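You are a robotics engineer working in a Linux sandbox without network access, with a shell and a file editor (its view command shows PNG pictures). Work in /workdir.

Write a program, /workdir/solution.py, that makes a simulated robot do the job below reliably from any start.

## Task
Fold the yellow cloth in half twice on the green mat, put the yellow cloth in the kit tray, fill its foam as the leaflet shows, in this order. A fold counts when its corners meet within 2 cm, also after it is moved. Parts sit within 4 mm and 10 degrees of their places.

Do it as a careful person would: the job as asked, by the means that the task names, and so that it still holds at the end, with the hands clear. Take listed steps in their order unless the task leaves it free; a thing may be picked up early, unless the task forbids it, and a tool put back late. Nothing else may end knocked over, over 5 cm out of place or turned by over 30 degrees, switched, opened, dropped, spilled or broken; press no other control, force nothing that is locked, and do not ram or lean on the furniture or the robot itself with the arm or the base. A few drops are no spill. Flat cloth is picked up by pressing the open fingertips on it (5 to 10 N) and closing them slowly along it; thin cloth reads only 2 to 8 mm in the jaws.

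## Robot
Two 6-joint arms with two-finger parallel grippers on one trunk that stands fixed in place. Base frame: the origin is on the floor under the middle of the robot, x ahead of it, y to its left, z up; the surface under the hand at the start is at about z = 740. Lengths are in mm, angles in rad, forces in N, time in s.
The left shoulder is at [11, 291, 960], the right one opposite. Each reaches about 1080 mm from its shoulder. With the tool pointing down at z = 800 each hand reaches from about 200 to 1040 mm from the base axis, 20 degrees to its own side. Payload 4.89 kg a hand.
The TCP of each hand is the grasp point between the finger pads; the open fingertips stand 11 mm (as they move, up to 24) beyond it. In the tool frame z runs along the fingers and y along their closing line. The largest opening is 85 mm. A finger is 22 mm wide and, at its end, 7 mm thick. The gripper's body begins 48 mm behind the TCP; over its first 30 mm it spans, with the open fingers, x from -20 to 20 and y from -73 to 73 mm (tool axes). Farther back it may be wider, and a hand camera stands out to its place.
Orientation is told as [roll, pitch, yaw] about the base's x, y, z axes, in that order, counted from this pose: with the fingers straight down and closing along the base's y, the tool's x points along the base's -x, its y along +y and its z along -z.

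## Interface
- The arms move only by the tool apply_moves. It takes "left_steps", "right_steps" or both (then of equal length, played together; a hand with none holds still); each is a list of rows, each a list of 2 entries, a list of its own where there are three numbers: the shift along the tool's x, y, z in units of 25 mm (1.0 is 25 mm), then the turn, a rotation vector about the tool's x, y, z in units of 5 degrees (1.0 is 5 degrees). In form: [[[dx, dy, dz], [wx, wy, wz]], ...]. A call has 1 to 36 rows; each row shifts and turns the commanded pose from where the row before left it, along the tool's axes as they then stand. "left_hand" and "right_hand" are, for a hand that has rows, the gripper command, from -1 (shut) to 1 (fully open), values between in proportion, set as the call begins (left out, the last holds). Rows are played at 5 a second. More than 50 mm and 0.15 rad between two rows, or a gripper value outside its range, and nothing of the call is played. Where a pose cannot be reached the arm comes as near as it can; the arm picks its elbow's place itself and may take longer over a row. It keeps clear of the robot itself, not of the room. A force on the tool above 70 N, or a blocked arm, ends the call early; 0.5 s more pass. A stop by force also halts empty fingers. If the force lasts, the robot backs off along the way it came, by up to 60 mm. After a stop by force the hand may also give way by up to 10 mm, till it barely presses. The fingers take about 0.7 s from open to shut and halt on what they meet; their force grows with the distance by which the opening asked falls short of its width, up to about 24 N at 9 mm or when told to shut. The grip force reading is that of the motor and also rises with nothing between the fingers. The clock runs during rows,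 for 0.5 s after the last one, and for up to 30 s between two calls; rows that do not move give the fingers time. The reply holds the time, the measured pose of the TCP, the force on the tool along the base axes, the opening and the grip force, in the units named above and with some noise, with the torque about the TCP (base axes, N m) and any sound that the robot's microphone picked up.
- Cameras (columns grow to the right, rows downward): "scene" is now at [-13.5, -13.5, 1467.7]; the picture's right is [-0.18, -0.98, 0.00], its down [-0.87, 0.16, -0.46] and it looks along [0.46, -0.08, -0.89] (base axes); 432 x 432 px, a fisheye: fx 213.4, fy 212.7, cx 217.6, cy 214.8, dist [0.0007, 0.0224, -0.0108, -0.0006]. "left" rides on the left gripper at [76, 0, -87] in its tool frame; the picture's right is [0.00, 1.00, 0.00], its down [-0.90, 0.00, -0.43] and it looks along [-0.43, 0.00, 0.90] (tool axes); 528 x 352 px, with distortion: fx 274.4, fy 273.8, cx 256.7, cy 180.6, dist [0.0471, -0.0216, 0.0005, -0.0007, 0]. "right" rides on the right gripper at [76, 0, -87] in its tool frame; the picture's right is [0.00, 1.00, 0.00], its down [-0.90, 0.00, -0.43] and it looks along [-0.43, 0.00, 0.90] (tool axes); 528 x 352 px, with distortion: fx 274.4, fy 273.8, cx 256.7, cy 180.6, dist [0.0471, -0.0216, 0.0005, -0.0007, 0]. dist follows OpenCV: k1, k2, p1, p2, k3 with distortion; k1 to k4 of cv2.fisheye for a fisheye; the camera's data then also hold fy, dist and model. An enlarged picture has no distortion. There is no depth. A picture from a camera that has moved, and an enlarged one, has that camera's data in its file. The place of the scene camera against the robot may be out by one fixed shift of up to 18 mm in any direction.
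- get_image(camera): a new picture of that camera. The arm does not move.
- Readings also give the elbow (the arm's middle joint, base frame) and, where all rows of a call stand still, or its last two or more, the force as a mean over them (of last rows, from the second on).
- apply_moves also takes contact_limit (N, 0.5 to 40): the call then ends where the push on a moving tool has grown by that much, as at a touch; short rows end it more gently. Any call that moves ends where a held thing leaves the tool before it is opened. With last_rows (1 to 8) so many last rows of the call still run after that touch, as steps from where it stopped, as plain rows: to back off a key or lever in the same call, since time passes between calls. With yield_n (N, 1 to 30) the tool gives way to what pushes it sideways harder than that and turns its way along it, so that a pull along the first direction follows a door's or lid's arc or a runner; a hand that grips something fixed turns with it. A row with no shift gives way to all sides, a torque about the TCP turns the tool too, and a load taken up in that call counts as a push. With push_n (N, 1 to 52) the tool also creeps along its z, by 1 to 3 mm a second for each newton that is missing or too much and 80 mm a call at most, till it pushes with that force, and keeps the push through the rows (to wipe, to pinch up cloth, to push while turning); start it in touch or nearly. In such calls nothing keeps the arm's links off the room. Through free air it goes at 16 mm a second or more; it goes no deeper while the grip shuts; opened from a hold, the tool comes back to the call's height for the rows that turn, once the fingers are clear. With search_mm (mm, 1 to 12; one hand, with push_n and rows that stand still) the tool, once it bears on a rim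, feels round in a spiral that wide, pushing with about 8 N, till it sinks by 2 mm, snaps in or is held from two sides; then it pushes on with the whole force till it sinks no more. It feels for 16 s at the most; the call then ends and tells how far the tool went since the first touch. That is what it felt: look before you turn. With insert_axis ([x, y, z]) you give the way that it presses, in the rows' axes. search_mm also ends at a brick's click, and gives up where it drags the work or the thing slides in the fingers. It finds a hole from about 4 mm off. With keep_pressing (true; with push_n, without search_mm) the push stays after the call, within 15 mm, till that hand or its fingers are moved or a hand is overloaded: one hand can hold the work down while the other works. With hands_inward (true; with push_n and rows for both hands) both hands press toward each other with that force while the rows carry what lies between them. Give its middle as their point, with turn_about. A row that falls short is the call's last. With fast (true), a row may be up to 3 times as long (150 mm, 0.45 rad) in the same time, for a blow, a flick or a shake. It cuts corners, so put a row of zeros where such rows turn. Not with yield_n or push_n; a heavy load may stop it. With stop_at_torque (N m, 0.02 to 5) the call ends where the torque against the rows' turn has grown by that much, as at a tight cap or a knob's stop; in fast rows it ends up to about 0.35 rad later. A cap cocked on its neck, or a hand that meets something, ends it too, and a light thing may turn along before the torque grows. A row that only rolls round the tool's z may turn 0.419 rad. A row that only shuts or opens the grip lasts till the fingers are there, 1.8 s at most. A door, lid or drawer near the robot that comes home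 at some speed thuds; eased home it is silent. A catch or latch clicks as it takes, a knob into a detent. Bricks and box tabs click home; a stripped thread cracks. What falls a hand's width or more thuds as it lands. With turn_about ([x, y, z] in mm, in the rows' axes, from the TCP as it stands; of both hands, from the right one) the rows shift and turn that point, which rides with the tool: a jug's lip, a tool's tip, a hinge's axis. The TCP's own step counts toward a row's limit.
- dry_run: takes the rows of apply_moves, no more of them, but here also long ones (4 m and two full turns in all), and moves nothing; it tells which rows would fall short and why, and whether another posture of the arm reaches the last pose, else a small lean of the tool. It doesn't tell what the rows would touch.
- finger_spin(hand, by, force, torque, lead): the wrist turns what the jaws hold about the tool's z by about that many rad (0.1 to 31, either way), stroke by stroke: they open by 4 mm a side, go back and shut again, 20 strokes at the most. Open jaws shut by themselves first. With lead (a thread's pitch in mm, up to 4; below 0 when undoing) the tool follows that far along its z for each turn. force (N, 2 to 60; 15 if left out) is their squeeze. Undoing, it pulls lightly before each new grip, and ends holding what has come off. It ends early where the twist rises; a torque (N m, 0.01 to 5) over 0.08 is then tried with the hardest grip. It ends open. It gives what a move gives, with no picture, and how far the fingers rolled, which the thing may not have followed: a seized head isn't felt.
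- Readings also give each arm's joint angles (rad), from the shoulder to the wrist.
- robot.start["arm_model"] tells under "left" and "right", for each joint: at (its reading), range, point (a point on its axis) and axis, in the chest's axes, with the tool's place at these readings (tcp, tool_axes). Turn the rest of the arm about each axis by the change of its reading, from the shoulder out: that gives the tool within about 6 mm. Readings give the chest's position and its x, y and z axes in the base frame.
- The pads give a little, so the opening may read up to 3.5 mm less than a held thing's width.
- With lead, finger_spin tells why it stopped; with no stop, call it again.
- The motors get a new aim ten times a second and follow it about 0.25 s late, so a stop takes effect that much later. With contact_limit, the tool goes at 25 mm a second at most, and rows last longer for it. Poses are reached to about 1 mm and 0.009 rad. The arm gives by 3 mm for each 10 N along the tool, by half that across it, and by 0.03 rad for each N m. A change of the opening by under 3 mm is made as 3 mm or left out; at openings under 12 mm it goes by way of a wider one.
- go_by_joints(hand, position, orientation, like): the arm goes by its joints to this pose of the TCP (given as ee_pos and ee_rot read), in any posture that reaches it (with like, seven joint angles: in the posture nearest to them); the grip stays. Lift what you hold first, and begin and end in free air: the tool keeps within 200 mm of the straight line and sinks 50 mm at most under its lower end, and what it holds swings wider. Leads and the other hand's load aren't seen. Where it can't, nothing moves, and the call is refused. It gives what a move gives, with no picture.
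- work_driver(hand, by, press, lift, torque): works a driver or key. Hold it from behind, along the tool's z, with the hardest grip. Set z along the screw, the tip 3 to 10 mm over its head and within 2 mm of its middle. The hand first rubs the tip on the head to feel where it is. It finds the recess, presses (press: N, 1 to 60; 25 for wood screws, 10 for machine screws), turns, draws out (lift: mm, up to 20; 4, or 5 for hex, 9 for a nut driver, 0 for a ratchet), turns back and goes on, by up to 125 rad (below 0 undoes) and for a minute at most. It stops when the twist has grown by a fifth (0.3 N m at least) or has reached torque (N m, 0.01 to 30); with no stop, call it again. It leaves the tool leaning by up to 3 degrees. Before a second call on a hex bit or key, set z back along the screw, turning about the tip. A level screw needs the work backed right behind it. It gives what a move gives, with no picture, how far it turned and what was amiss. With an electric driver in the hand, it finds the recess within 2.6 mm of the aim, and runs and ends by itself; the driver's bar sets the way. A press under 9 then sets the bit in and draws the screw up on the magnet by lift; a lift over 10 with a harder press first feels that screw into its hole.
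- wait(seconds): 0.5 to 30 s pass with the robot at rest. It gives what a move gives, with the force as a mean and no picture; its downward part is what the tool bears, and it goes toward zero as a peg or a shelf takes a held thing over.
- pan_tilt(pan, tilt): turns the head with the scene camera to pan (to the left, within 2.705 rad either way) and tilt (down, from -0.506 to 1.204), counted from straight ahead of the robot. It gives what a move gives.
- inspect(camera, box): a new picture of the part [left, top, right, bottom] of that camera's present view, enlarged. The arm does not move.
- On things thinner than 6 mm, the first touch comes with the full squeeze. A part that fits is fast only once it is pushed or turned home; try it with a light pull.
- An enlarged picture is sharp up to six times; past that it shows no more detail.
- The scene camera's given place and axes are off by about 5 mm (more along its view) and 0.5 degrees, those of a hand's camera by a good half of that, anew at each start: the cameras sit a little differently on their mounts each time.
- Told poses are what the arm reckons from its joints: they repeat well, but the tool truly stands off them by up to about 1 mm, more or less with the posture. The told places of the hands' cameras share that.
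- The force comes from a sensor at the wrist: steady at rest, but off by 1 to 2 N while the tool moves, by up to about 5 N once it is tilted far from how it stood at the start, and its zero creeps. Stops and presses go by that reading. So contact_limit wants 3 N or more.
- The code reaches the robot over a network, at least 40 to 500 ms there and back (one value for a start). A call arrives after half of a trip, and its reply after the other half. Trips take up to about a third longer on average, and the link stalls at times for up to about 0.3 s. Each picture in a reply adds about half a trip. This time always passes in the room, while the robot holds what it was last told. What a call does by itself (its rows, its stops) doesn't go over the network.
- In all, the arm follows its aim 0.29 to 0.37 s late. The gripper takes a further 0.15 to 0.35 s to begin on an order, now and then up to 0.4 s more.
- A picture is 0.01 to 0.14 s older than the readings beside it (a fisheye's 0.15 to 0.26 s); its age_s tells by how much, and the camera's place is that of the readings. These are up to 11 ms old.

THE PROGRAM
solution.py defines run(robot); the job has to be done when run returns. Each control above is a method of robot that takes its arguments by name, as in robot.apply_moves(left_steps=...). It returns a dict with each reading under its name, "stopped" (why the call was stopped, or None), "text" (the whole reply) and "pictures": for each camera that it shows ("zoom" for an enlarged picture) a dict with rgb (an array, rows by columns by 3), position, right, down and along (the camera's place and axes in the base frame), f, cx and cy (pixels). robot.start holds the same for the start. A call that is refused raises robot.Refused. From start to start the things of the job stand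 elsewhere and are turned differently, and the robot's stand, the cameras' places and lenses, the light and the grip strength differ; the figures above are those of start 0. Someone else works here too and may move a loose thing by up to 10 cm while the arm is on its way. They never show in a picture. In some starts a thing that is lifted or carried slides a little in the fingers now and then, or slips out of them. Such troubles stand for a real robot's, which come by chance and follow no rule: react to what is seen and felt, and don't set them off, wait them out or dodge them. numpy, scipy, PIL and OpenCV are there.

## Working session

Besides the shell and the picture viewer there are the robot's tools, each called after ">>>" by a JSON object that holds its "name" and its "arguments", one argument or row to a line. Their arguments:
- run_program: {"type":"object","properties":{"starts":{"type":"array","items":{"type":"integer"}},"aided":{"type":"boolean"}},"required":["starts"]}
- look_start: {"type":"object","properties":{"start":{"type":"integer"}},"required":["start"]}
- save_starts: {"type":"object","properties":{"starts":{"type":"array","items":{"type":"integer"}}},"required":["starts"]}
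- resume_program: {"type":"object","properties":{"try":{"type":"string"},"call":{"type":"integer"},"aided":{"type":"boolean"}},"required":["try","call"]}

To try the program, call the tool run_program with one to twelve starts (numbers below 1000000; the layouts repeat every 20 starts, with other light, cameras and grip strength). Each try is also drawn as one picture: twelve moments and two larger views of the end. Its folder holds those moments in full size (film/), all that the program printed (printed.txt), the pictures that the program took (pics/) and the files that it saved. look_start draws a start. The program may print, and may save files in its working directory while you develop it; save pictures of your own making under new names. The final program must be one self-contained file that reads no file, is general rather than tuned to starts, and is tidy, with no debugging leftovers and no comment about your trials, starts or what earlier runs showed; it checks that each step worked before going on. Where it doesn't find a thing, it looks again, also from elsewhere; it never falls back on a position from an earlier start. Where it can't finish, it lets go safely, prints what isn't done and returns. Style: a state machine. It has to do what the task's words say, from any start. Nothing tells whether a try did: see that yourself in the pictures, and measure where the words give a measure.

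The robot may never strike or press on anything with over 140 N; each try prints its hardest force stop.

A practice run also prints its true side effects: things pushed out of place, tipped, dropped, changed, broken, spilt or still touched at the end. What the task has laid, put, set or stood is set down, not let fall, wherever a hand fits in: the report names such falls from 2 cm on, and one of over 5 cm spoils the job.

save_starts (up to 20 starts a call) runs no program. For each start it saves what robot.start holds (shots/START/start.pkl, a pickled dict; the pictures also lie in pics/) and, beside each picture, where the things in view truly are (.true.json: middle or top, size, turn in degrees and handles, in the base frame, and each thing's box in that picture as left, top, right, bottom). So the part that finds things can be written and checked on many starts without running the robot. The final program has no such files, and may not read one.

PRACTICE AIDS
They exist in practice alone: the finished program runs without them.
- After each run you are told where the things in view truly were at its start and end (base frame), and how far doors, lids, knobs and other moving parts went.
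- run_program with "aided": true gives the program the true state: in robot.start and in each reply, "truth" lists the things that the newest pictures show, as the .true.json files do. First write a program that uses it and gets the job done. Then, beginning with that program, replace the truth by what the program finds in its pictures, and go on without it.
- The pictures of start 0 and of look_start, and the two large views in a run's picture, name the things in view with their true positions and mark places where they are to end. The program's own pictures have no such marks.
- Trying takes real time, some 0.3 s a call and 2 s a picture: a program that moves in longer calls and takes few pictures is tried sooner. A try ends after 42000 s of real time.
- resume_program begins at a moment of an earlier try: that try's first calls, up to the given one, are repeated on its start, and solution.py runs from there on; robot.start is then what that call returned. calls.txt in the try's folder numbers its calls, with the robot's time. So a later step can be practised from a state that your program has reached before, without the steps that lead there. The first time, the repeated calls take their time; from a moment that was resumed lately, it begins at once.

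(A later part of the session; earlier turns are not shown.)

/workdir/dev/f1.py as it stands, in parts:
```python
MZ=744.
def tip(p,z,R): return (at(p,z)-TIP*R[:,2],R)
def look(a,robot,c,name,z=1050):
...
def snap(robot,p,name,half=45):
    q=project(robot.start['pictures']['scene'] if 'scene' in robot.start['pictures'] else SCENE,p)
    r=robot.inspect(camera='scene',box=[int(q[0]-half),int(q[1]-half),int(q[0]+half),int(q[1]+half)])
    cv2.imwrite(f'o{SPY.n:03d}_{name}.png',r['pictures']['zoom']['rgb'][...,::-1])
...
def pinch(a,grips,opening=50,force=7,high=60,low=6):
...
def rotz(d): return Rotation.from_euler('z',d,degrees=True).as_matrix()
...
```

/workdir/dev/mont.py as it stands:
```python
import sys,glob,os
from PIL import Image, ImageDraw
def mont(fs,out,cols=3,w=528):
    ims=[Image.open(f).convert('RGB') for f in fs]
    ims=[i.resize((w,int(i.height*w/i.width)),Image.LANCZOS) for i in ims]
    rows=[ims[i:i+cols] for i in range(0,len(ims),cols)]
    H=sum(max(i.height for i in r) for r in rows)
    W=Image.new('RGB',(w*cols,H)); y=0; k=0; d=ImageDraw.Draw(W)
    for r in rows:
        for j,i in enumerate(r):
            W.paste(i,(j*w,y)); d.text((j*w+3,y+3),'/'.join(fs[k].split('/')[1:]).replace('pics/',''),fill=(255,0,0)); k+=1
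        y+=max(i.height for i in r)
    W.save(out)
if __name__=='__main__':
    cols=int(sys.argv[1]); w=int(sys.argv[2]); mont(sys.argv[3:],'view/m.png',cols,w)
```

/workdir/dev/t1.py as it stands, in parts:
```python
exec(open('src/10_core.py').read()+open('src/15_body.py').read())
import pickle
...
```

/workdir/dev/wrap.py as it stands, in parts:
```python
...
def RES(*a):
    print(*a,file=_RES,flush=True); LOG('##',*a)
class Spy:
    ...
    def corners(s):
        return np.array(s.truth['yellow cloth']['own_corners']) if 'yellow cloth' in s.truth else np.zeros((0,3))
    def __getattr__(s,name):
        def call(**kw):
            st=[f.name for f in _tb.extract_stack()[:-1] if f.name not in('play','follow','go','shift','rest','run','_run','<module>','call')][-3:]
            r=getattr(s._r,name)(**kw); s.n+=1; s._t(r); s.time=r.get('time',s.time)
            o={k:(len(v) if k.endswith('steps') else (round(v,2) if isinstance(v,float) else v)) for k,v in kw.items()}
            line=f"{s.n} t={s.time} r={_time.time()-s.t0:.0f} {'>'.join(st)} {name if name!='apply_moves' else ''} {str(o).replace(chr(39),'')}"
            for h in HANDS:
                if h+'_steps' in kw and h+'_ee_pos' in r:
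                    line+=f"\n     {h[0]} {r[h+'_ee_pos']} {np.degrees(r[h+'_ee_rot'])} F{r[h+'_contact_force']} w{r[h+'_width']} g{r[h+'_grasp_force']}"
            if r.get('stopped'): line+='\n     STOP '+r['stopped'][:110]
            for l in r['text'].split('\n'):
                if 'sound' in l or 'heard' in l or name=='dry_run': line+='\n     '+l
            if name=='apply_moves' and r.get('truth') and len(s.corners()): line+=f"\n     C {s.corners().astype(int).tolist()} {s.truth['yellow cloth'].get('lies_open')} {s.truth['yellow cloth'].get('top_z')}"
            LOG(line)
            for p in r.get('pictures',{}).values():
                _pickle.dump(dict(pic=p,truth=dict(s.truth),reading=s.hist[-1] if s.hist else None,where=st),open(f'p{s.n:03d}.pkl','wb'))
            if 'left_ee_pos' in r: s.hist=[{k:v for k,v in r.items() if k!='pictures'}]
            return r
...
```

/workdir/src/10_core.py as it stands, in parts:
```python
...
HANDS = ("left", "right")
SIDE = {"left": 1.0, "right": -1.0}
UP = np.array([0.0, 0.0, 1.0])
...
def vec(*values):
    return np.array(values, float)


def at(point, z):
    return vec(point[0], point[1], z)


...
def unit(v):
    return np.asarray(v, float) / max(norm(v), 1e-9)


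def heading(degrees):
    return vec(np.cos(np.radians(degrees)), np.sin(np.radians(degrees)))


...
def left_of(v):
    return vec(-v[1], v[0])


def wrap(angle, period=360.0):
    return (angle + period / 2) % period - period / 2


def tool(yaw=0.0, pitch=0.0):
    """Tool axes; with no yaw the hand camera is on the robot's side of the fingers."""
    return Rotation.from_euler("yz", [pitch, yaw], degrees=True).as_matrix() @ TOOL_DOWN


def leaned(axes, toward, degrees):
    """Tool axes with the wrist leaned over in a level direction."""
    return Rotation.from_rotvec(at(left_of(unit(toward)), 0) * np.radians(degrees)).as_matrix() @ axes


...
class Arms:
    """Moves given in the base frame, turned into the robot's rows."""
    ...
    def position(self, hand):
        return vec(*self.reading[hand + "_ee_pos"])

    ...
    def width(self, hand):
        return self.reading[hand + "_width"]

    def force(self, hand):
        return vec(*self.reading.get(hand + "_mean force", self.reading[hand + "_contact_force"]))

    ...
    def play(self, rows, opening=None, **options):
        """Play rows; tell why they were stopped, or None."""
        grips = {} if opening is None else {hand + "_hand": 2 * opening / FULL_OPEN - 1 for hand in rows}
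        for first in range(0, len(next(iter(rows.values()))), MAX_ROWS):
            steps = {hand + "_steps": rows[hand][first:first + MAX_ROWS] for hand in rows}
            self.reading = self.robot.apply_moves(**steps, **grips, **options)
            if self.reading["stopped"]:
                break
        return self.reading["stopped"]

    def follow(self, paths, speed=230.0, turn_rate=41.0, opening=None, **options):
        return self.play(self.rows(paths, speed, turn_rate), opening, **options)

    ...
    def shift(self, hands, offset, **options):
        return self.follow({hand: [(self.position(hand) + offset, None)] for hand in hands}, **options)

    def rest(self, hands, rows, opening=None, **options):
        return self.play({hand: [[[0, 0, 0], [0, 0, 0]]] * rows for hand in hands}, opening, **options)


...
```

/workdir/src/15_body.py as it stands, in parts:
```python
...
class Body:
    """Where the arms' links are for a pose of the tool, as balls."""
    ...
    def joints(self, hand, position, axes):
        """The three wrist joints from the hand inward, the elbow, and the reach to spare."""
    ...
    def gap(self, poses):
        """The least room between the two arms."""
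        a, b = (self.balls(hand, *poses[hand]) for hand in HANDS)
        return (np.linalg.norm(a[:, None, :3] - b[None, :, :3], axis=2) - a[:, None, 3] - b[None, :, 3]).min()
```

```bash
cd /workdir && cat runs/011_start7/res.txt; sed -n 1,70p runs/011_start7/log.txt | cut -c1-200; python3 dev/mont.py 3 440 runs/011_start7/o*.png
```

```text
   pinch 50 7 ['l', 'r'] [(4.7, 5.6), (2.9, 7.9)] [(2.3, 31.3), (2.9, 7.6)]
   up [[711, 221, 807], [706, -74, 792], [705, -89, 789], [696, 207, 773]] [-0.1 -0.2 -0.3] [ 0.1 -0.3 -1.2]
   turned [[888, 27, 806], [596, -24, 791], [579, -27, 789], [868, 39, 772]] [ 0.1  0.2 -0.3] [ 0.7 -0.5 -0.5]
   laid [[892, 26, 802], [600, -19, 776], [583, -21, 774], [873, 41, 769]]
18 f1 area 28076 [733. -10. 319. 105.   3.] [[885, 23, 748], [593, -17, 745], [579, -22, 745], [866, 42, 745]] 0.3 785.0
   pinch 50 7 ['l', 'r'] [(0.0, 16.6), (7.3, 17.8)] [(0.0, 16.5), (3.1, 5.4)]
   pinch 60 7 ['l'] [(0.0, 24.4)] [(0.0, 24.5)]
   pinch 70 7 ['l'] [(0.0, 25.5)] [(0.0, 24.9)]
36 f2 area 28722 [728. -46. 135. 297.  87.] [[860, -31, 745], [597, -19, 747], [583, -30, 745], [858, 6, 752]] 0.32 786.0
/workdir/runs/011_start7
1 t=0 r=1 _run_module_as_main>_run_code get_image {camera: scene}
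2 t=156.6 r=1 _run_module_as_main>_run_code wait {seconds: 0.5}
3 t=161.0 r=4 _run_code>ridge>pinch  {left_steps: 18, right_steps: 18, left_hand: 0.18, right_hand: 0.18}
     l [703.7, 205.1, 774.4] [ 0.1  0.1 90. ] F[0.1, -0.1, -0.2] w49.7 g0.1
     r [703.9, -67.7, 773.9] [ 0.   0.1 89.9] F[0.4, -0.2, -0.6] w50.4 g0.1
     C [[615, 218, 746], [613, -80, 745], [853, -80, 745], [855, 217, 745]] 0.9 760.0
4 t=162.6 r=8 _run_code>ridge>pinch  {left_steps: 4, right_steps: 4, push_n: 7}
     l [703.5, 205.4, 766.3] [ 0.   0.1 90. ] F[-1.3, 0.5, 7.5] w49.9 g1.3
     r [704.1, -67.9, 765.3] [ 0.   0.1 90. ] F[-1.1, -1.4, 8.9] w50.7 g1.8
     C [[615, 218, 746], [613, -80, 745], [853, -80, 745], [855, 217, 745]] 0.9 759.0
5 t=169.4 r=41 _run_code>ridge>pinch  {left_steps: 6, right_steps: 6, left_hand: -1.0, right_hand: -1.0, push_n: 7}
     l [703.0, 204.9, 769.7] [ 0.4  0.1 90.1] F[-4.5, 0.5, 7.4] w4.7 g5.6
     r [704.2, -68.3, 769.0] [-0.3 -0.2 90.1] F[1.4, -0.9, 7.1] w2.9 g7.9
     C [[615, 218, 745], [614, -79, 746], [838, -85, 745], [847, 213, 745]] 0.83 760.0
6 t=170.6 r=47 _run_code>ridge>pinch  {left_steps: 2, right_steps: 2, left_hand: -1.0, right_hand: -1.0}
     l [703.0, 204.9, 769.7] [ 0.4  0.1 90.1] F[-4.7, 0.6, 7.2] w4.7 g5.6
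     r [704.2, -68.3, 769.0] [-0.3 -0.2 90.1] F[1.3, -1.0, 6.9] w2.9 g8.3
     C [[615, 218, 745], [614, -79, 746], [838, -85, 745], [847, 213, 745]] 0.83 760.0
7 t=172.6 r=56 _run_code>ridge>pinch  {left_steps: 3, right_steps: 3}
     l [703.3, 204.7, 781.5] [-0.1  0.1 90.1] F[0.1, -0.2, -0.1] w2.3 g31.3
     r [703.1, -67.9, 778.0] [-0.1 -0.1 90. ] F[0.3, -0.1, -0.9] w2.9 g7.6
     C [[617, 219, 745], [614, -77, 746], [836, -85, 745], [847, 213, 745]] 0.83 770.0
##    pinch 50 7 ['l', 'r'] [(4.7, 5.6), (2.9, 7.9)] [(2.3, 31.3), (2.9, 7.6)]
8 t=175.2 r=67 _run_module_as_main>_run_code>ridge  {left_steps: 9, right_steps: 9}
     l [704.3, 204.9, 943.4] [ 0.3  0.1 90.1] F[-0.5, -0.2, -0.6] w2.3 g31.0
     r [704.6, -68.2, 943.4] [ 0.3  0.3 90. ] F[0.1, -0.3, -1.2] w2.9 g7.5
     C [[711, 222, 808], [718, -73, 793], [718, -88, 790], [697, 206, 774]] 0.1 934.0
9 t=176.6 r=72 _run_module_as_main>_run_code>ridge  {left_steps: 3, right_steps: 3}
     l [704.3, 204.9, 943.1] [ 0.3  0.1 90.1] F[0.2, -0.3, -0.3] w2.3 g30.9
     r [704.8, -68.2, 943.5] [ 0.3  0.3 90. ] F[0.0, -0.2, -1.3] w2.9 g7.8
     C [[711, 221, 807], [706, -74, 792], [705, -89, 789], [696, 207, 773]] 0.09 934.0
##    up [[711, 221, 807], [706, -74, 792], [705, -89, 789], [696, 207, 773]] [-0.1 -0.2 -0.3] [ 0.1 -0.3 -1.2]
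10 t=176.6 r=73 _run_code>ridge>snap inspect {camera: scene, box: [143, 159, 233, 249]}
11 t=176.6 r=74 _run_code>ridge>hsnap get_image {camera: right}
12 t=180.2 r=88 _run_module_as_main>_run_code>ridge  {left_steps: 13, right_steps: 13}
     l [866.1, 27.3, 942.2] [ 0.  -0.4 11.4] F[0.0, 0.3, 0.1] w2.3 g30.6
     r [602.3, -23.9, 942.8] [0.1 0.  9.6] F[0.5, -0.5, -0.4] w2.9 g8.0
     C [[887, 31, 806], [597, -27, 790], [580, -31, 789], [866, 46, 774]] 0.11 933.0
13 t=181.6 r=93 _run_module_as_main>_run_code>ridge  {left_steps: 3, right_steps: 3}
     l [866.1, 27.6, 942.0] [ 0.  -0.4 11.4] F[-0.1, 0.1, -0.1] w2.3 g30.9
     r [602.4, -23.8, 942.7] [0.1 0.  9.7] F[0.4, -0.6, -0.3] w2.9 g8.3
     C [[888, 27, 806], [596, -24, 791], [579, -27, 789], [868, 39, 772]] 0.11 933.0
##    turned [[888, 27, 806], [596, -24, 791], [579, -27, 789], [868, 39, 772]] [ 0.1  0.2 -0.3] [ 0.7 -0.5 -0.5]
14 t=182.8 r=98 _run_module_as_main>_run_code>ridge  {left_steps: 15, right_steps: 15}
     l [865.8, 22.0, 936.9] [ 0.  -0.4  9.8] F[-0.5, -0.2, 0.0] w2.3 g30.9
     r [603.7, -17.3, 928.7] [0.1 0.  5.1] F[0.5, -0.1, -0.6] w2.9 g8.0
     C [[892, 26, 802], [600, -19, 776], [583, -21, 774], [873, 41, 769]] 0.12 925.0
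##    laid [[892, 26, 802], [600, -19, 776], [583, -21, 774], [873, 41, 769]]
15 t=184.8 r=105 _run_module_as_main>_run_code>ridge  {left_steps: 4, right_steps: 4, left_hand: -0.62, right_hand: -0.62}
     l [865.8, 22.0, 936.8] [ 0.  -0.4  9.8] F[0.0, -0.1, 0.0] w16.4 g0.0
     r [603.9, -17.2, 928.7] [0.1 0.  5.1] F[0.0, -0.1, -0.5] w15.6 g0.1
     C [[885, 23, 748], [593, -17, 745], [579, -22, 745], [866, 42, 745]] 0.3 785.0
16 t=186.6 r=106 _run_module_as_main>_run_code>ridge  {left_steps: 7, right_steps: 7}
     l [864.9, 53.4, 987.6] [-0.2 -0.6  9.8] F[-0.2, 0.0, -0.5] w16.4 g0.1
     r [603.3, 14.5, 988.7] [0.1 0.  5.1] F[-0.1, -0.3, -0.8] w15.6 g0.1
     C [[885, 23, 748], [593, -17, 745], [579, -22, 745], [866, 42, 745]] 0.3 785.0
17 t=188.9 r=108 _run_module_as_main>_run_code>look  {left_steps: 8, right_steps: 8, left_hand: 1.0, right_hand: 1.0}
     l [759.7, 65.2, 1050.0] [ 0.  14.8 -0.2] F[1.2, -0.5, 0.0] w85.3 g0.1
     r [559.3, -265.0, 959.8] [ 0.1 -0.2 44.9] F[0.4, -0.4, -0.1] w85.3 g0.2
     C [[885, 23, 748], [593, -17, 745], [579, -22, 745], [866, 42, 745]] 0.3 785.0
18 t=188.9 r=108 _run_module_as_main>_run_code>look get_image {camera: left}
## 18 f1 area 28076 [733. -10. 319. 105.   3.] [[885, 23, 748], [593, -17, 745], [579, -22, 745], [866, 42, 745]] 0.3 785.0
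19 t=193.6 r=114 _run_code>ridge>pinch  {left_steps: 17, right_steps: 17, left_hand: 0.18, right_hand: 0.18}
     l [735.4, 20.8, 799.2] [  0.6 -13.  -90.4] F[-5.3, 4.5, 45.8] w49.9 g0.0
     r [731.7, -42.2, 765.5] [ 1.  -6.7 89.5] F[3.6, -1.6, -15.0] w52.8 g6.7
     C [[885, 24, 748], [593, -17, 746], [579, -22, 745], [866, 42, 745]] 0.3 780.0
20 t=195.2 r=121 _run_code>ridge>pinch  {left_steps: 4, right_steps: 4, push_n: 7}
     l [733.5, 24.5, 802.1] [ -0.1 -10.5 -89.8] F[1.2, -1.9, 11.7] w49.9 g0.0
     r [732.6, -40.8, 766.1] [ 0.5 -7.7 90.2] F[-4.6, -7.4, 8.8] w50.7 g5.6
```

View /workdir/view/m.png

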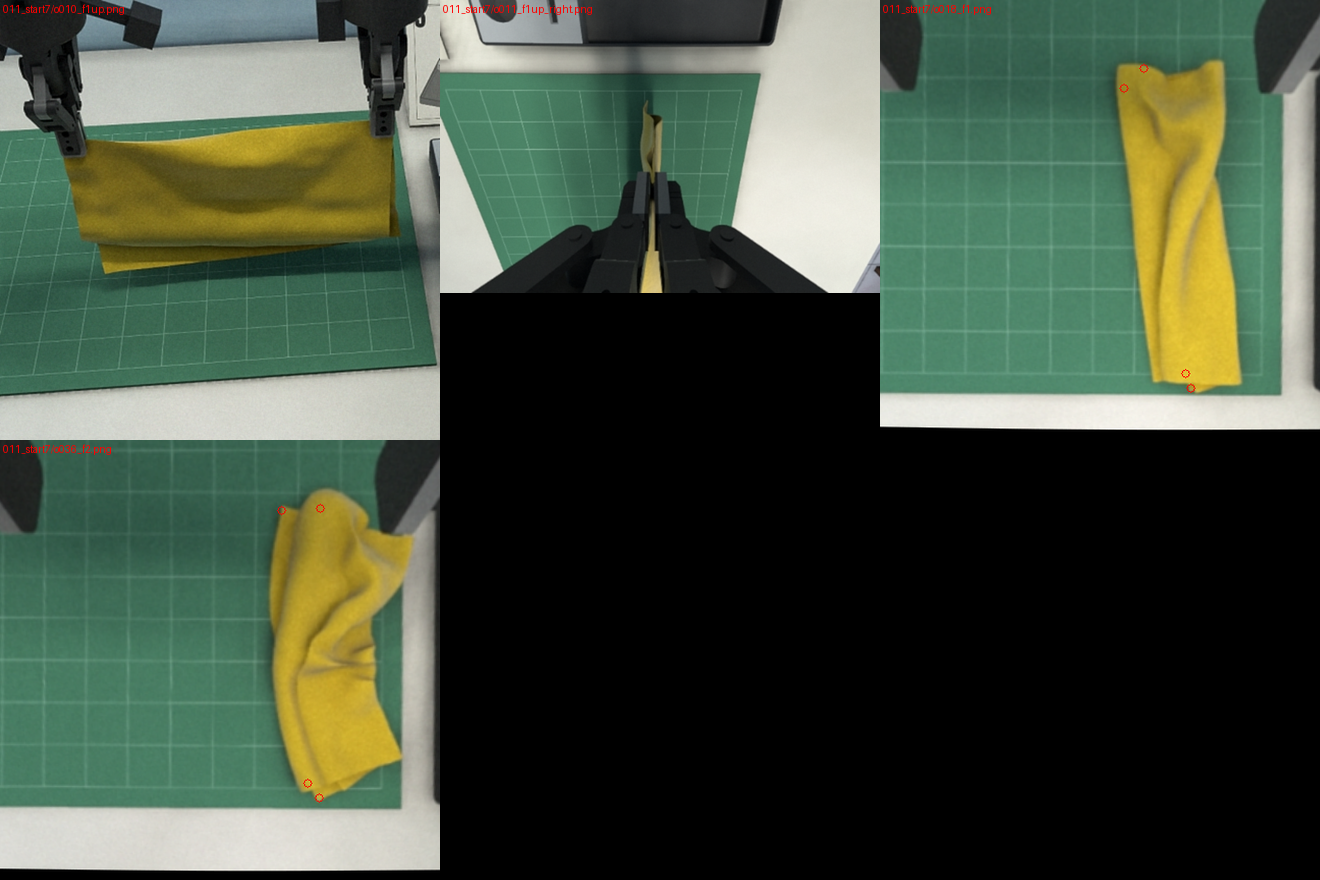

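```bash
cd /workdir && sed -n 70,80p runs/011_start7/calls.txt | cut -c1-600; cat runs/011_start7/printed.txt | head
python3 - <<'EOF'
import pickle
for n in ('011_start7/p018','010_start7/p024','010_start7/p049'):
    d=pickle.load(open(f'runs/{n}.pkl','rb')); print(d['reading']['text'][:1500]); print(d['reading'].keys()); print('-----')
EOF
```

```text
70 175.2 s apply_moves
71 176.6 s apply_moves
72 176.8 s inspect
73 177.0 s get_image
74 180.2 s apply_moves
75 181.6 s apply_moves
76 182.8 s apply_moves
77 184.8 s apply_moves
78 186.6 s apply_moves
79 188.9 s apply_moves
80 189.1 s get_image
time: 188.9
left_ee_pos: [759.7, 65.2, 1050.0]
left_ee_rot: [0.0, 0.258, -0.004]
left_contact_force: [1.2, -0.5, 0.0]
left_moment: [0.11, 0.19, 0.01]
left_width: 85.3
left_grasp_force: 0.1
left_joint angles: [0.276, 1.011, 0.0, 0.239, 1.002, 1.501, 0.264]
left_elbow: [405.0, 315.0, 1186.0]
right_ee_pos: [559.3, -265.0, 959.8]
right_ee_rot: [0.002, -0.004, 0.784]
right_contact_force: [0.4, -0.4, -0.1]
right_moment: [0.04, 0.08, 0.02]
right_width: 85.3
right_grasp_force: 0.2
right_joint angles: [0.04, 0.133, 0.0, 1.915, 2.049, 1.567, -0.744]
right_elbow: [116.0, -411.0, 1381.1]
left joints allow a turn about the tool's z of: [3.316, -2.793]
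right joints allow a turn about the tool's z of: [3.665, -2.269]
chest position: [0.2, 0.1, 960.0]
chest axes: [[1.0, 0.0, -0.0001], [0.0, 1.0, 0.0], [0.0001, 0.0, 1.0]]
head pan, tilt: [-0.075, 0.799]
dict_keys(['stopped', 'text', 'time', 'left_ee_pos', 'left_ee_rot', 'left_contact_force', 'left_moment', 'left_width', 'left_grasp_force', 'left_joint angles', 'left_elbow', 'right_ee_pos', 'right_ee_rot', 'right_contact_force', 'right_moment', 'right_width', 'right_grasp_force', 'right_joint angles', 'right_elbow', "left joints allow a turn about the tool's z of", "right joints allow a turn about the tool's z of", 'chest position', 'chest axes', 'head pan, tilt', 'truth'])
-----
time: 56.5
left_ee_pos: [791.2, 92.6, 1042.6]
left_ee_rot: [-0.037, 0.211, -0.309]
left_contact_force: [0.8, -0.6, 0.3]
left_moment: [0.11, 0.14, -0.01]
left_width: 85.3
left_grasp_force: 0.2
left_joint angles: [0.246, 1.108, 0.0, 0.068, 0.963, 1.548, -0.061]
left_elbow: [426.9, 320.9, 1150.0]
left hand out of reach, approached as far as the arm can: row 11 (row 11: joint 3 at its end (1 is at the shoulder); short by 24.0 mm and 0.14 rad)
right_ee_pos: [591.8, -236.1, 948.1]
right_ee_rot: [-0.005, -0.002, 0.866]
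right_contact_force: [0.2, 0.1, -0.2]
right_moment: [0.0, 0.03, 0.0]
right_width: 85.3
right_grasp_force: 0.0
right_joint angles: [0.094, 0.236, 0.0, 1.822, 2.063, 1.574, -0.773]
right_elbow: [157.9, -404.1, 1373.2]
left joints allow a turn about the tool's z of: [2.967, -2.967]
right joints allow a turn about the tool's z of: [3.84, -2.269]
chest position: [0.1, 0.1, 960.0]
chest axes: [[1.0, -0.0001, 0.0], [0.0001, 1.0, 0.0], [0.0, 0.0, 1.0]]
head pan, tilt: [-0.075, 0.799]
dict_keys(['stopped', 'text', 'time', 'left_ee_pos', 'left_ee_rot', 'left_contact_force', 'left_moment', 'left_width', 'left_grasp_force', 'left_joint angles', 'left_elbow', 'left hand out of reach, approached as far as the arm can', 'right_ee_pos', 'right_ee_rot', 'right_contact_force', 'right_moment', 'right_width', 'right_grasp_force', 'right_joint angles', 'right_elbow', "left joints allow a turn about the tool's z of", "right joints allow a turn about the tool's z of", 'chest position', 'chest axes', 'head pan, tilt', 'truth'])
-----
time: 122.3
left_ee_pos: [787.8, 93.2, 1046.6]
left_ee_rot: [-0.026, 0.218, -0.26]
left_contact_force: [1.1, -0.9, 0.0]
left_moment: [0.14, 0.18, 0.0]
left_width: 85.3
left_grasp_force: 0.1
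left_joint angles: [0.246, 1.105, 0.0, 0.065, 0.949, 1.546, -0.014]
left_elbow: [426.8, 321.2, 1150.9]
left hand out of reach, approached as far as the arm can: row 11 (row 11: joint 3 at its end (1 is at the shoulder); short by 18.0 mm and 0.087 rad)
right_ee_pos: [592.1, -239.0, 947.0]
right_ee_rot: [-0.002, 0.002, 0.862]
right_contact_force: [0.6, -0.1, -0.3]
right_moment: [0.02, 0.09, 0.02]
right_width: 84.8
right_grasp_force: 0.1
right_joint angles: [0.087, 0.237, 0.0, 1.822, 2.059, 1.573, -0.773]
right_elbow: [158.9, -403.8, 1373.1]
left joints allow a turn about the tool's z of: [2.967, -2.967]
right joints allow a turn about the tool's z of: [3.84, -2.269]
chest position: [-0.0, 0.1, 960.0]
chest axes: [[1.0, -0.0001, 0.0001], [0.0001, 1.0, 0.0], [-0.0001, 0.0, 1.0]]
head pan, tilt: [-0.075, 0.799]
dict_keys(['stopped', 'text', 'time', 'left_ee_pos', 'left_ee_rot', 'left_contact_force', 'left_moment', 'left_width', 'left_grasp_force', 'left_joint angles', 'left_elbow', 'left hand out of reach, approached as far as the arm can', 'right_ee_pos', 'right_ee_rot', 'right_contact_force', 'right_moment', 'right_width', 'right_grasp_force', 'right_joint angles', 'right_elbow', "left joints allow a turn about the tool's z of", "right joints allow a turn about the tool's z of", 'chest position', 'chest axes', 'head pan, tilt', 'truth'])
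-----
```

```bash
cd /workdir && python3 - <<'EOF'
s=open('src/10_core.py').read()
s=s.replace('''            if self.reading["stopped"]:
                break
        return self.reading["stopped"]
''','''            if self.reading["stopped"] or "out of reach" in self.reading["text"]:
                return self.reading["stopped"] or "out of reach"
        return None
''')
open('src/10_core.py','w').write(s)
s=open('dev/wrap.py').read()
s=s.replace("if 'sound' in l or 'heard' in l or","if 'sound' in l or 'heard' in l or 'reach' in l or").replace("'<module>','call')","'<module>','call','_run_code','_run_module_as_main','main')")
open('dev/wrap.py','w').write(s)
EOF
cat > dev/f2.py <<'EOF'
def zs(robot,h,name):
    r=robot.inspect(camera=h,box=[137,130,377,260]); cv2.imwrite(f'z{h}{SPY.n:03d}_{name}.png',r['pictures']['zoom']['rgb'][...,::-1])
def run(robot):
    a=Arms(robot); a.reading=robot.wait(seconds=0.5)
    grips={'left':(vec(704,205),tool(-90)),'right':(vec(704,-68),tool(90))}
    a.follow({h:[tip(p,900,R),tip(p,MZ+60,R),tip(p,MZ+6,R)] for h,(p,R) in grips.items()},opening=50)
    a.rest(HANDS,4,push_n=7)
    for w in (42,34,26,16,0):
        a.rest(HANDS,4,opening=w,push_n=7)
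        RES(w,[a.width(h) for h in HANDS],SPY.corners().tolist(),SPY.truth['yellow cloth']['top_z'])
        for h in HANDS: zs(robot,h,str(w))
    a.shift(HANDS,UP*40,speed=60)
    for h in HANDS: zs(robot,h,'up')
    a.shift(HANDS,UP*140,speed=100); a.rest(HANDS,3)
    RES([a.width(h) for h in HANDS],SPY.corners().tolist(),SPY.truth['yellow cloth']['top_z'])
EOF
cat src/10_core.py dev/f1.py dev/f2.py dev/wrap.py > solution.py
```

```text
(no output)
```

>>> {"name": "resume_program", "arguments": {
  "try": "runs/010_start7",
  "call": 62,
  "aided": true
}}

```text
start 7: the program ran to its end; ended at 185 s after 23 calls; force stops 0; side effects: microfibre is still touched; picture: runs/012_start7/film.png
truly, at the start (base frame, mm): yellow cloth middle [765.0, 146.0, 757.0], its own corners [[730.0, 194.0, 753.0], [685.0, 139.0, 745.0], [878.0, 97.0, 745.0], [870.0, 256.0, 746.0]], 40% lying open; green mat top [775.0, 130.0, 744.0], turned 90.0 degrees; kit tray top [680.0, -240.0, 744.0], turned -90.0 degrees; blue spray bottle middle [670.0, -499.0, 789.0], turned -94.0 degrees; red primer bottle middle [824.0, -427.0, 774.0], turned 78.0 degrees; green wax tube middle [504.0, -442.0, 780.0], turned 160.0 degrees; pocket squeegee middle [609.0, -395.0, 789.0], turned -90.0 degrees; felt block middle [756.0, -433.0, 770.0], turned 24.0 degrees; kit tray middle [730.0, -240.0, 755.0], turned -90.0 degrees
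truly, at the end (base frame, mm): yellow cloth middle [703.0, 68.0, 856.0], its own corners [[705.0, 223.0, 810.0], [706.0, -73.0, 794.0], [708.0, -89.0, 790.0], [688.0, 207.0, 776.0]], 9% lying open; green mat top [775.0, 130.0, 744.0], turned 90.0 degrees; kit tray top [680.0, -240.0, 744.0], turned -90.0 degrees; red primer bottle middle [824.0, -427.0, 774.0], turned 78.0 degrees; green wax tube middle [504.0, -442.0, 780.0], turned 160.0 degrees; pocket squeegee middle [609.0, -395.0, 789.0], turned -90.0 degrees; felt block middle [756.0, -433.0, 770.0], turned 24.0 degrees; kit tray middle [730.0, -240.0, 755.0], turned -90.0 degrees; cleaning kit leaflet middle [1034.0, -335.0, 873.0], turned -90.0 degrees
```

```bash
cd /workdir && cat runs/012_start7/res.txt; grep -A2 push_n runs/012_start7/log.txt | cut -c1-120; python3 dev/mont.py 3 520 runs/012_start7/z*.png
```

```text
42 [41.1, 42.1] [[615.0, 218.0, 746.0], [613.0, -79.0, 748.0], [851.0, -81.0, 745.0], [853.0, 217.0, 745.0]] 760.0
34 [32.8, 31.7] [[615.0, 218.0, 745.0], [613.0, -79.0, 747.0], [850.0, -81.0, 745.0], [852.0, 217.0, 745.0]] 760.0
26 [23.7, 24.7] [[615.0, 218.0, 745.0], [613.0, -80.0, 747.0], [850.0, -81.0, 745.0], [851.0, 217.0, 745.0]] 760.0
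16 [14.3, 15.6] [[615.0, 218.0, 745.0], [613.0, -80.0, 746.0], [846.0, -81.0, 745.0], [846.0, 218.0, 745.0]] 760.0
0 [6.8, 4.7] [[615.0, 218.0, 745.0], [613.0, -79.0, 746.0], [841.0, -82.0, 745.0], [846.0, 216.0, 745.0]] 761.0
[2.3, 2.3] [[707.0, 223.0, 810.0], [706.0, -73.0, 794.0], [707.0, -89.0, 790.0], [691.0, 208.0, 776.0]] 935.0
3 t=162.0 r=7   {left_steps: 4, right_steps: 4, push_n: 7}
     l [703.8, 204.9, 766.6] [  0.    0.1 -90.1] F[-1.1, 0.3, 7.6] w49.9 g1.4
     r [704.2, -68.6, 765.5] [ 0.1  0.1 89.9] F[-1.2, -0.8, 7.3] w50.7 g1.8
--
4 t=164.0 r=15   {left_steps: 4, right_steps: 4, left_hand: -0.01, right_hand: -0.01, push_n: 7}
     l [704.2, 204.9, 767.8] [  0.1   0.1 -90.1] F[-0.9, 0.2, 7.0] w41.1 g3.2
     r [704.0, -68.2, 767.0] [ 0.  0. 90.] F[-0.8, -1.5, 7.6] w42.1 g3.6
--
7 t=167.0 r=29   {left_steps: 4, right_steps: 4, left_hand: -0.2, right_hand: -0.2, push_n: 7}
     l [703.7, 204.6, 768.8] [  0.2   0.1 -90.1] F[-1.0, 0.3, 7.1] w32.8 g2.7
     r [703.8, -68.3, 768.3] [ 0.  0. 90.] F[-1.6, -1.3, 8.1] w31.7 g3.5
--
10 t=169.4 r=39   {left_steps: 4, right_steps: 4, left_hand: -0.39, right_hand: -0.39, push_n: 7}
     l [703.7, 204.5, 769.5] [  0.2   0.1 -90.1] F[-1.3, 0.4, 6.4] w23.7 g2.4
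     r [703.7, -68.1, 768.8] [ 0.  0. 90.] F[-1.3, -1.2, 7.6] w24.7 g3.0
--
13 t=171.8 r=49   {left_steps: 4, right_steps: 4, left_hand: -0.62, right_hand: -0.62, push_n: 7}
     l [703.7, 204.4, 769.9] [  0.2   0.1 -90.1] F[-1.0, 0.2, 6.8] w14.3 g2.5
     r [703.6, -67.9, 769.1] [-0.1 -0.2 90.1] F[-1.1, 1.2, 7.4] w15.6 g2.9
--
16 t=178.6 r=82   {left_steps: 4, right_steps: 4, left_hand: -1.0, right_hand: -1.0, push_n: 7}
     l [703.3, 204.3, 769.8] [  0.1   0.1 -90.1] F[-2.7, 0.6, 6.5] w6.8 g5.0
     r [704.0, -68.0, 768.9] [-0.3  0.2 90.1] F[0.1, -0.3, 7.0] w4.7 g6.1
```

View /workdir/view/m.png

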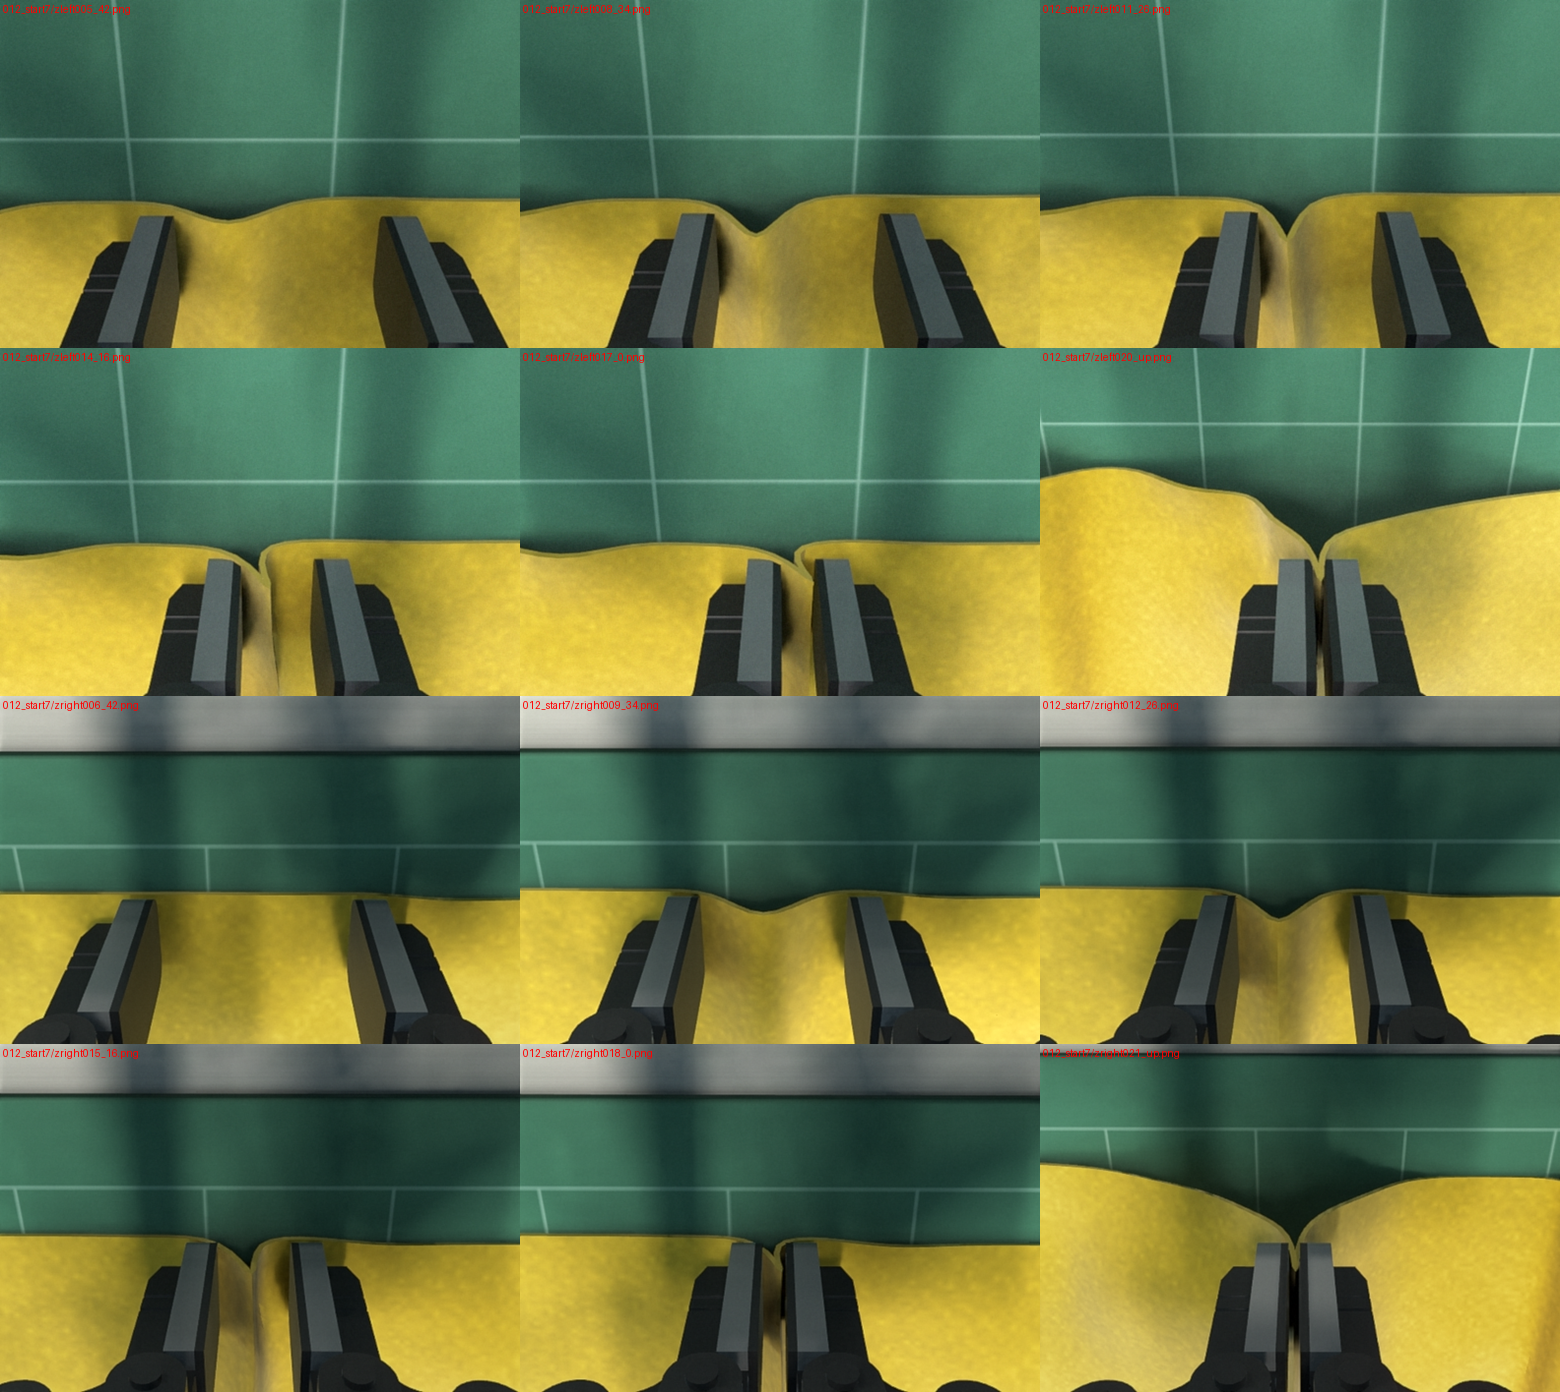

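```bash
cd /workdir && cat > dev/f2.py <<'EOF'
def zs(robot,h,name):
    r=robot.inspect(camera=h,box=[137,130,377,260]); cv2.imwrite(f'o{SPY.n:03d}_{name}{h}.png',r['pictures']['zoom']['rgb'][...,::-1])
def ridge(a,robot,grips,turn,end,u,name,opening=50,force=7,low=6,lead=30):
    if not pinch(a,grips,opening,force,low=low): return
    for h in HANDS: zs(robot,h,name)
    c=(grips['left'][0]+grips['right'][0])/2
    def pair(c2,z,t,lean=0):
        return {h:tip(c2+rotz(t)[:2,:2]@(p-c),z,leaned(rotz(t)@R,rotz(t-turn)[:2,:2]@u,lean)) for h,(p,R) in grips.items()}
    def go(ps,**k):
        RES('     gap',[round(B.gap(p)) for p in ps],'spare',[round(min(B.joints(h,*p[h])[-1] for h in HANDS)) for p in ps])
        assert not a.follow({h:[p[h] for p in ps] for h in HANDS},**k)
    go([pair(c,MZ+175,0)],speed=120); a.rest(HANDS,3)
    RES('   up',SPY.corners().astype(int).tolist(),a.force('left'),a.force('right')); snap(robot,at(c,850),name+'up')
    s=end-u*150
    go([pair(c+(s-c)*f,MZ+175,turn*f,lead*f) for f in np.linspace(0,1,5)[1:]],speed=150); a.rest(HANDS,3)
    go([pair(s+u*d,MZ+z,turn,lead) for d,z in[(0,145),(30,110),(100,45),(130,20),(140,10)]],speed=100)
    RES('   laid',SPY.corners().astype(int).tolist())
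    a.rest(HANDS,4,opening=16)
    a.follow({h:[(a.position(h)+at(u*25,20),None),(a.position(h)+at(u*35,80),None)] for h in HANDS},speed=100)
    a.follow({h:[(a.position(h)+vec(-30,SIDE[h]*100,80),None)] for h in HANDS})
def run(robot):
    global SCENE,B
    B=Body(_pickle.load(open('/workdir/shots/0/start.pkl','rb')))
    a=Arms(robot); SCENE=robot.get_image(camera='scene')['pictures']['scene']; a.reading=robot.wait(seconds=0.5)
    c=vec(742,60); u=heading(-135)
    ridge(a,robot,{'left':(vec(704,205),tool(-90)),'right':(vec(704,-68),tool(90))},45,c+75*u,u,'f1',opening=38)
    o=look(a,robot,c,'f1')
    v=left_of(-u); mid=((o@v).min()+(o@v).max())/2; m=o[abs(o@v-mid)<15]@u
    ridge(a,robot,{'left':(v*mid+u*(m.min()+21),tool(-135,-10)),'right':(v*mid+u*(m.max()-17),tool(45,-10))},0,c+75*v,v,'f2',low=9,opening=38)
    o=look(a,robot,c,'f2')
EOF
cat src/10_core.py src/15_body.py dev/f1.py dev/f2.py dev/wrap.py > solution.py
```

```text
(no output)
```

>>> {"name": "resume_program", "arguments": {
  "try": "runs/010_start7",
  "call": 62,
  "aided": true
}}

```text
start 7: the program ran to its end; ended at 234 s after 38 calls; force stops 0; side effects: none; picture: runs/013_start7/film.png
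truly, at the start (base frame, mm): yellow cloth middle [765.0, 146.0, 757.0], its own corners [[730.0, 194.0, 753.0], [685.0, 139.0, 745.0], [878.0, 97.0, 745.0], [870.0, 256.0, 746.0]], 40% lying open; green mat top [775.0, 130.0, 744.0], turned 90.0 degrees; kit tray top [680.0, -240.0, 744.0], turned -90.0 degrees; blue spray bottle middle [670.0, -499.0, 789.0], turned -94.0 degrees; red primer bottle middle [824.0, -427.0, 774.0], turned 78.0 degrees; green wax tube middle [504.0, -442.0, 780.0], turned 160.0 degrees; pocket squeegee middle [609.0, -395.0, 789.0], turned -90.0 degrees; felt block middle [756.0, -433.0, 770.0], turned 24.0 degrees; kit tray middle [730.0, -240.0, 755.0], turned -90.0 degrees
truly, at the end (base frame, mm): yellow cloth middle [724.0, 23.0, 755.0], its own corners [[783.0, 6.0, 745.0], [696.0, -33.0, 751.0], [841.0, 65.0, 745.0], [829.0, 65.0, 745.0]], 36% lying open; green mat top [775.0, 130.0, 744.0], turned 90.0 degrees; kit tray top [680.0, -240.0, 744.0], turned -90.0 degrees; blue spray bottle middle [670.0, -499.0, 789.0], turned -94.0 degrees; red primer bottle middle [824.0, -427.0, 774.0], turned 78.0 degrees; green wax tube middle [504.0, -442.0, 780.0], turned 160.0 degrees; pocket squeegee middle [609.0, -395.0, 789.0], turned -90.0 degrees; felt block middle [756.0, -433.0, 770.0], turned 24.0 degrees; kit tray middle [730.0, -240.0, 755.0], turned -90.0 degrees
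```

```bash
cd /workdir && cat runs/013_start7/res.txt; grep -i "reach\|STOP" runs/013_start7/log.txt | cut -c1-160; python3 dev/mont.py 4 390 runs/013_start7/o*.png
```

```text
   pinch 38 7 ['l', 'r'] [(2.9, 4.8), (3.1, 4.2)] [(2.9, 4.5), (2.9, 3.7)]
     gap [185] spare [156]
   up [[701, 217, 786], [707, -80, 789], [708, -82, 786], [702, 216, 786]] [ 0.1  0.1 -0.4] [ 0.1 -0.4 -1.2]
     gap [185, 176, 156, 139] spare [144, 132, 115, 90]
     gap [139, 137, 133, 130, 130] spare [95, 128, 200, 228, 237]
   laid [[685, 213, 745], [896, 3, 748], [896, 4, 750], [685, 213, 747]]
20 f1 area 46258 [738.  59. 155. 308.  45.] [[685, 213, 745], [896, 3, 749], [896, 4, 750], [685, 213, 747]] 0.53 752.0
   pinch 38 7 ['l', 'r'] [(2.3, 13.9), (3.9, 30.9)] [(2.3, 13.3), (2.1, 30.7)]
     gap [65] spare [86]
   up [[742, 44, 746], [706, -11, 749], [785, 108, 786], [775, 101, 785]] [-3.8 -4.7  0.3] [ 4.8  4.7 -1.5]
     gap [63, 62, 62, 64] spare [103, 120, 135, 149]
     gap [64, 61, 55, 52, 51] spare [155, 188, 206, 206, 206]
   laid [[783, 6, 745], [696, -33, 752], [841, 63, 745], [829, 65, 745]]
38 f2 area 33006 [712.  19. 256. 176.  47.] [[783, 6, 745], [696, -33, 751], [841, 65, 745], [829, 65, 745]] 0.36 787.0
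```

View /workdir/view/m.png

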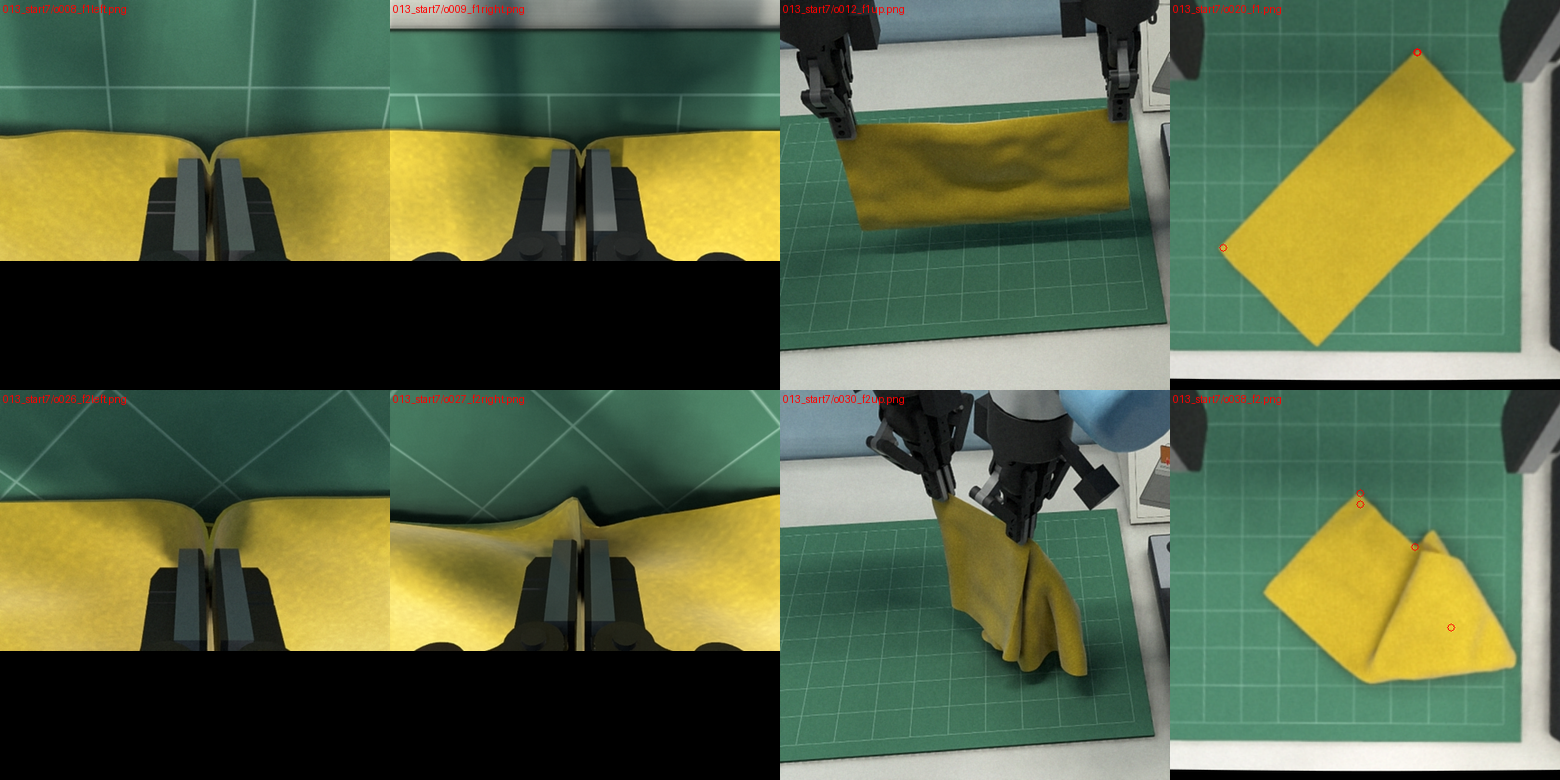

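```bash
cd /workdir
cat > dev/f3.py <<'EOF'
def zs(robot,h,name):
    r=robot.inspect(camera=h,box=[137,110,377,260]); cv2.imwrite(f'o{SPY.n:03d}_{name}.png',r['pictures']['zoom']['rgb'][...,::-1])
def trial(a,robot,h,p,R,opening,force,name,low=10,lift=45):
    a.follow({h:[tip(p,MZ+60,R),tip(p,MZ+low,R)]},opening=opening)
    a.rest([h],4,push_n=force); z0=a.position(h)[2]
    a.rest([h],6,opening=0,push_n=force); w=a.width(h); z1=a.position(h)[2]
    zs(robot,h,name+'_shut')
    a.shift([h],UP*lift,speed=80)
    zs(robot,h,name+'_up')
    RES(name,z0,z1,w,a.width(h),a.reading[h+'_grasp_force'],SPY.corners().astype(int).tolist())
    a.go(h,at(a.position(h),z1+3),speed=80)
    a.rest([h],3,push_n=6); a.rest([h],4,opening=opening+5,push_n=8); a.shift([h],UP*50)
def run(robot):
    a=Arms(robot); a.reading=robot.wait(seconds=0.5)
    A=vec(685,213); v=unit(vec(896,3)-A); u=heading(-135)
    a.go('left',vec(740,140,900),tool(-135))
    for d,op,f in((150,38,14),(105,38,25),(60,70,20)):
        trial(a,robot,'left',A+v*d+u*12,tool(-135),op,f,f'A{op}_{f}')
    trial(a,robot,'left',A+v*10+u*12,leaned(tool(-135),-v,10),30,7,'D30_7')
EOF
cat src/10_core.py src/15_body.py dev/f1.py dev/f3.py dev/wrap.py > solution.py
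```

```text
(no output)
```

>>> {"name": "resume_program", "arguments": {
  "try": "runs/013_start7",
  "call": 82,
  "aided": true
}}

```text
start 7: the program ran to its end; ended at 271 s after 42 calls; force stops 0; side effects: none; picture: runs/014_start7/film.png
truly, at the start (base frame, mm): yellow cloth middle [765.0, 146.0, 757.0], its own corners [[730.0, 194.0, 753.0], [685.0, 139.0, 745.0], [878.0, 97.0, 745.0], [870.0, 256.0, 746.0]], 40% lying open; green mat top [775.0, 130.0, 744.0], turned 90.0 degrees; kit tray top [680.0, -240.0, 744.0], turned -90.0 degrees; blue spray bottle middle [670.0, -499.0, 789.0], turned -94.0 degrees; red primer bottle middle [824.0, -427.0, 774.0], turned 78.0 degrees; green wax tube middle [504.0, -442.0, 780.0], turned 160.0 degrees; pocket squeegee middle [609.0, -395.0, 789.0], turned -90.0 degrees; felt block middle [756.0, -433.0, 770.0], turned 24.0 degrees; kit tray middle [730.0, -240.0, 755.0], turned -90.0 degrees
truly, at the end (base frame, mm): yellow cloth middle [747.0, 67.0, 748.0], its own corners [[684.0, 215.0, 747.0], [893.0, 3.0, 754.0], [900.0, 40.0, 745.0], [722.0, 206.0, 745.0]], 51% lying open; green mat top [775.0, 130.0, 744.0], turned 90.0 degrees; kit tray top [680.0, -240.0, 744.0], turned -90.0 degrees; blue spray bottle middle [670.0, -499.0, 789.0], turned -94.0 degrees; red primer bottle middle [824.0, -427.0, 774.0], turned 78.0 degrees; green wax tube middle [504.0, -442.0, 780.0], turned 160.0 degrees; pocket squeegee middle [609.0, -395.0, 789.0], turned -90.0 degrees; felt block middle [756.0, -433.0, 770.0], turned 24.0 degrees; kit tray middle [730.0, -240.0, 755.0], turned -90.0 degrees
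```

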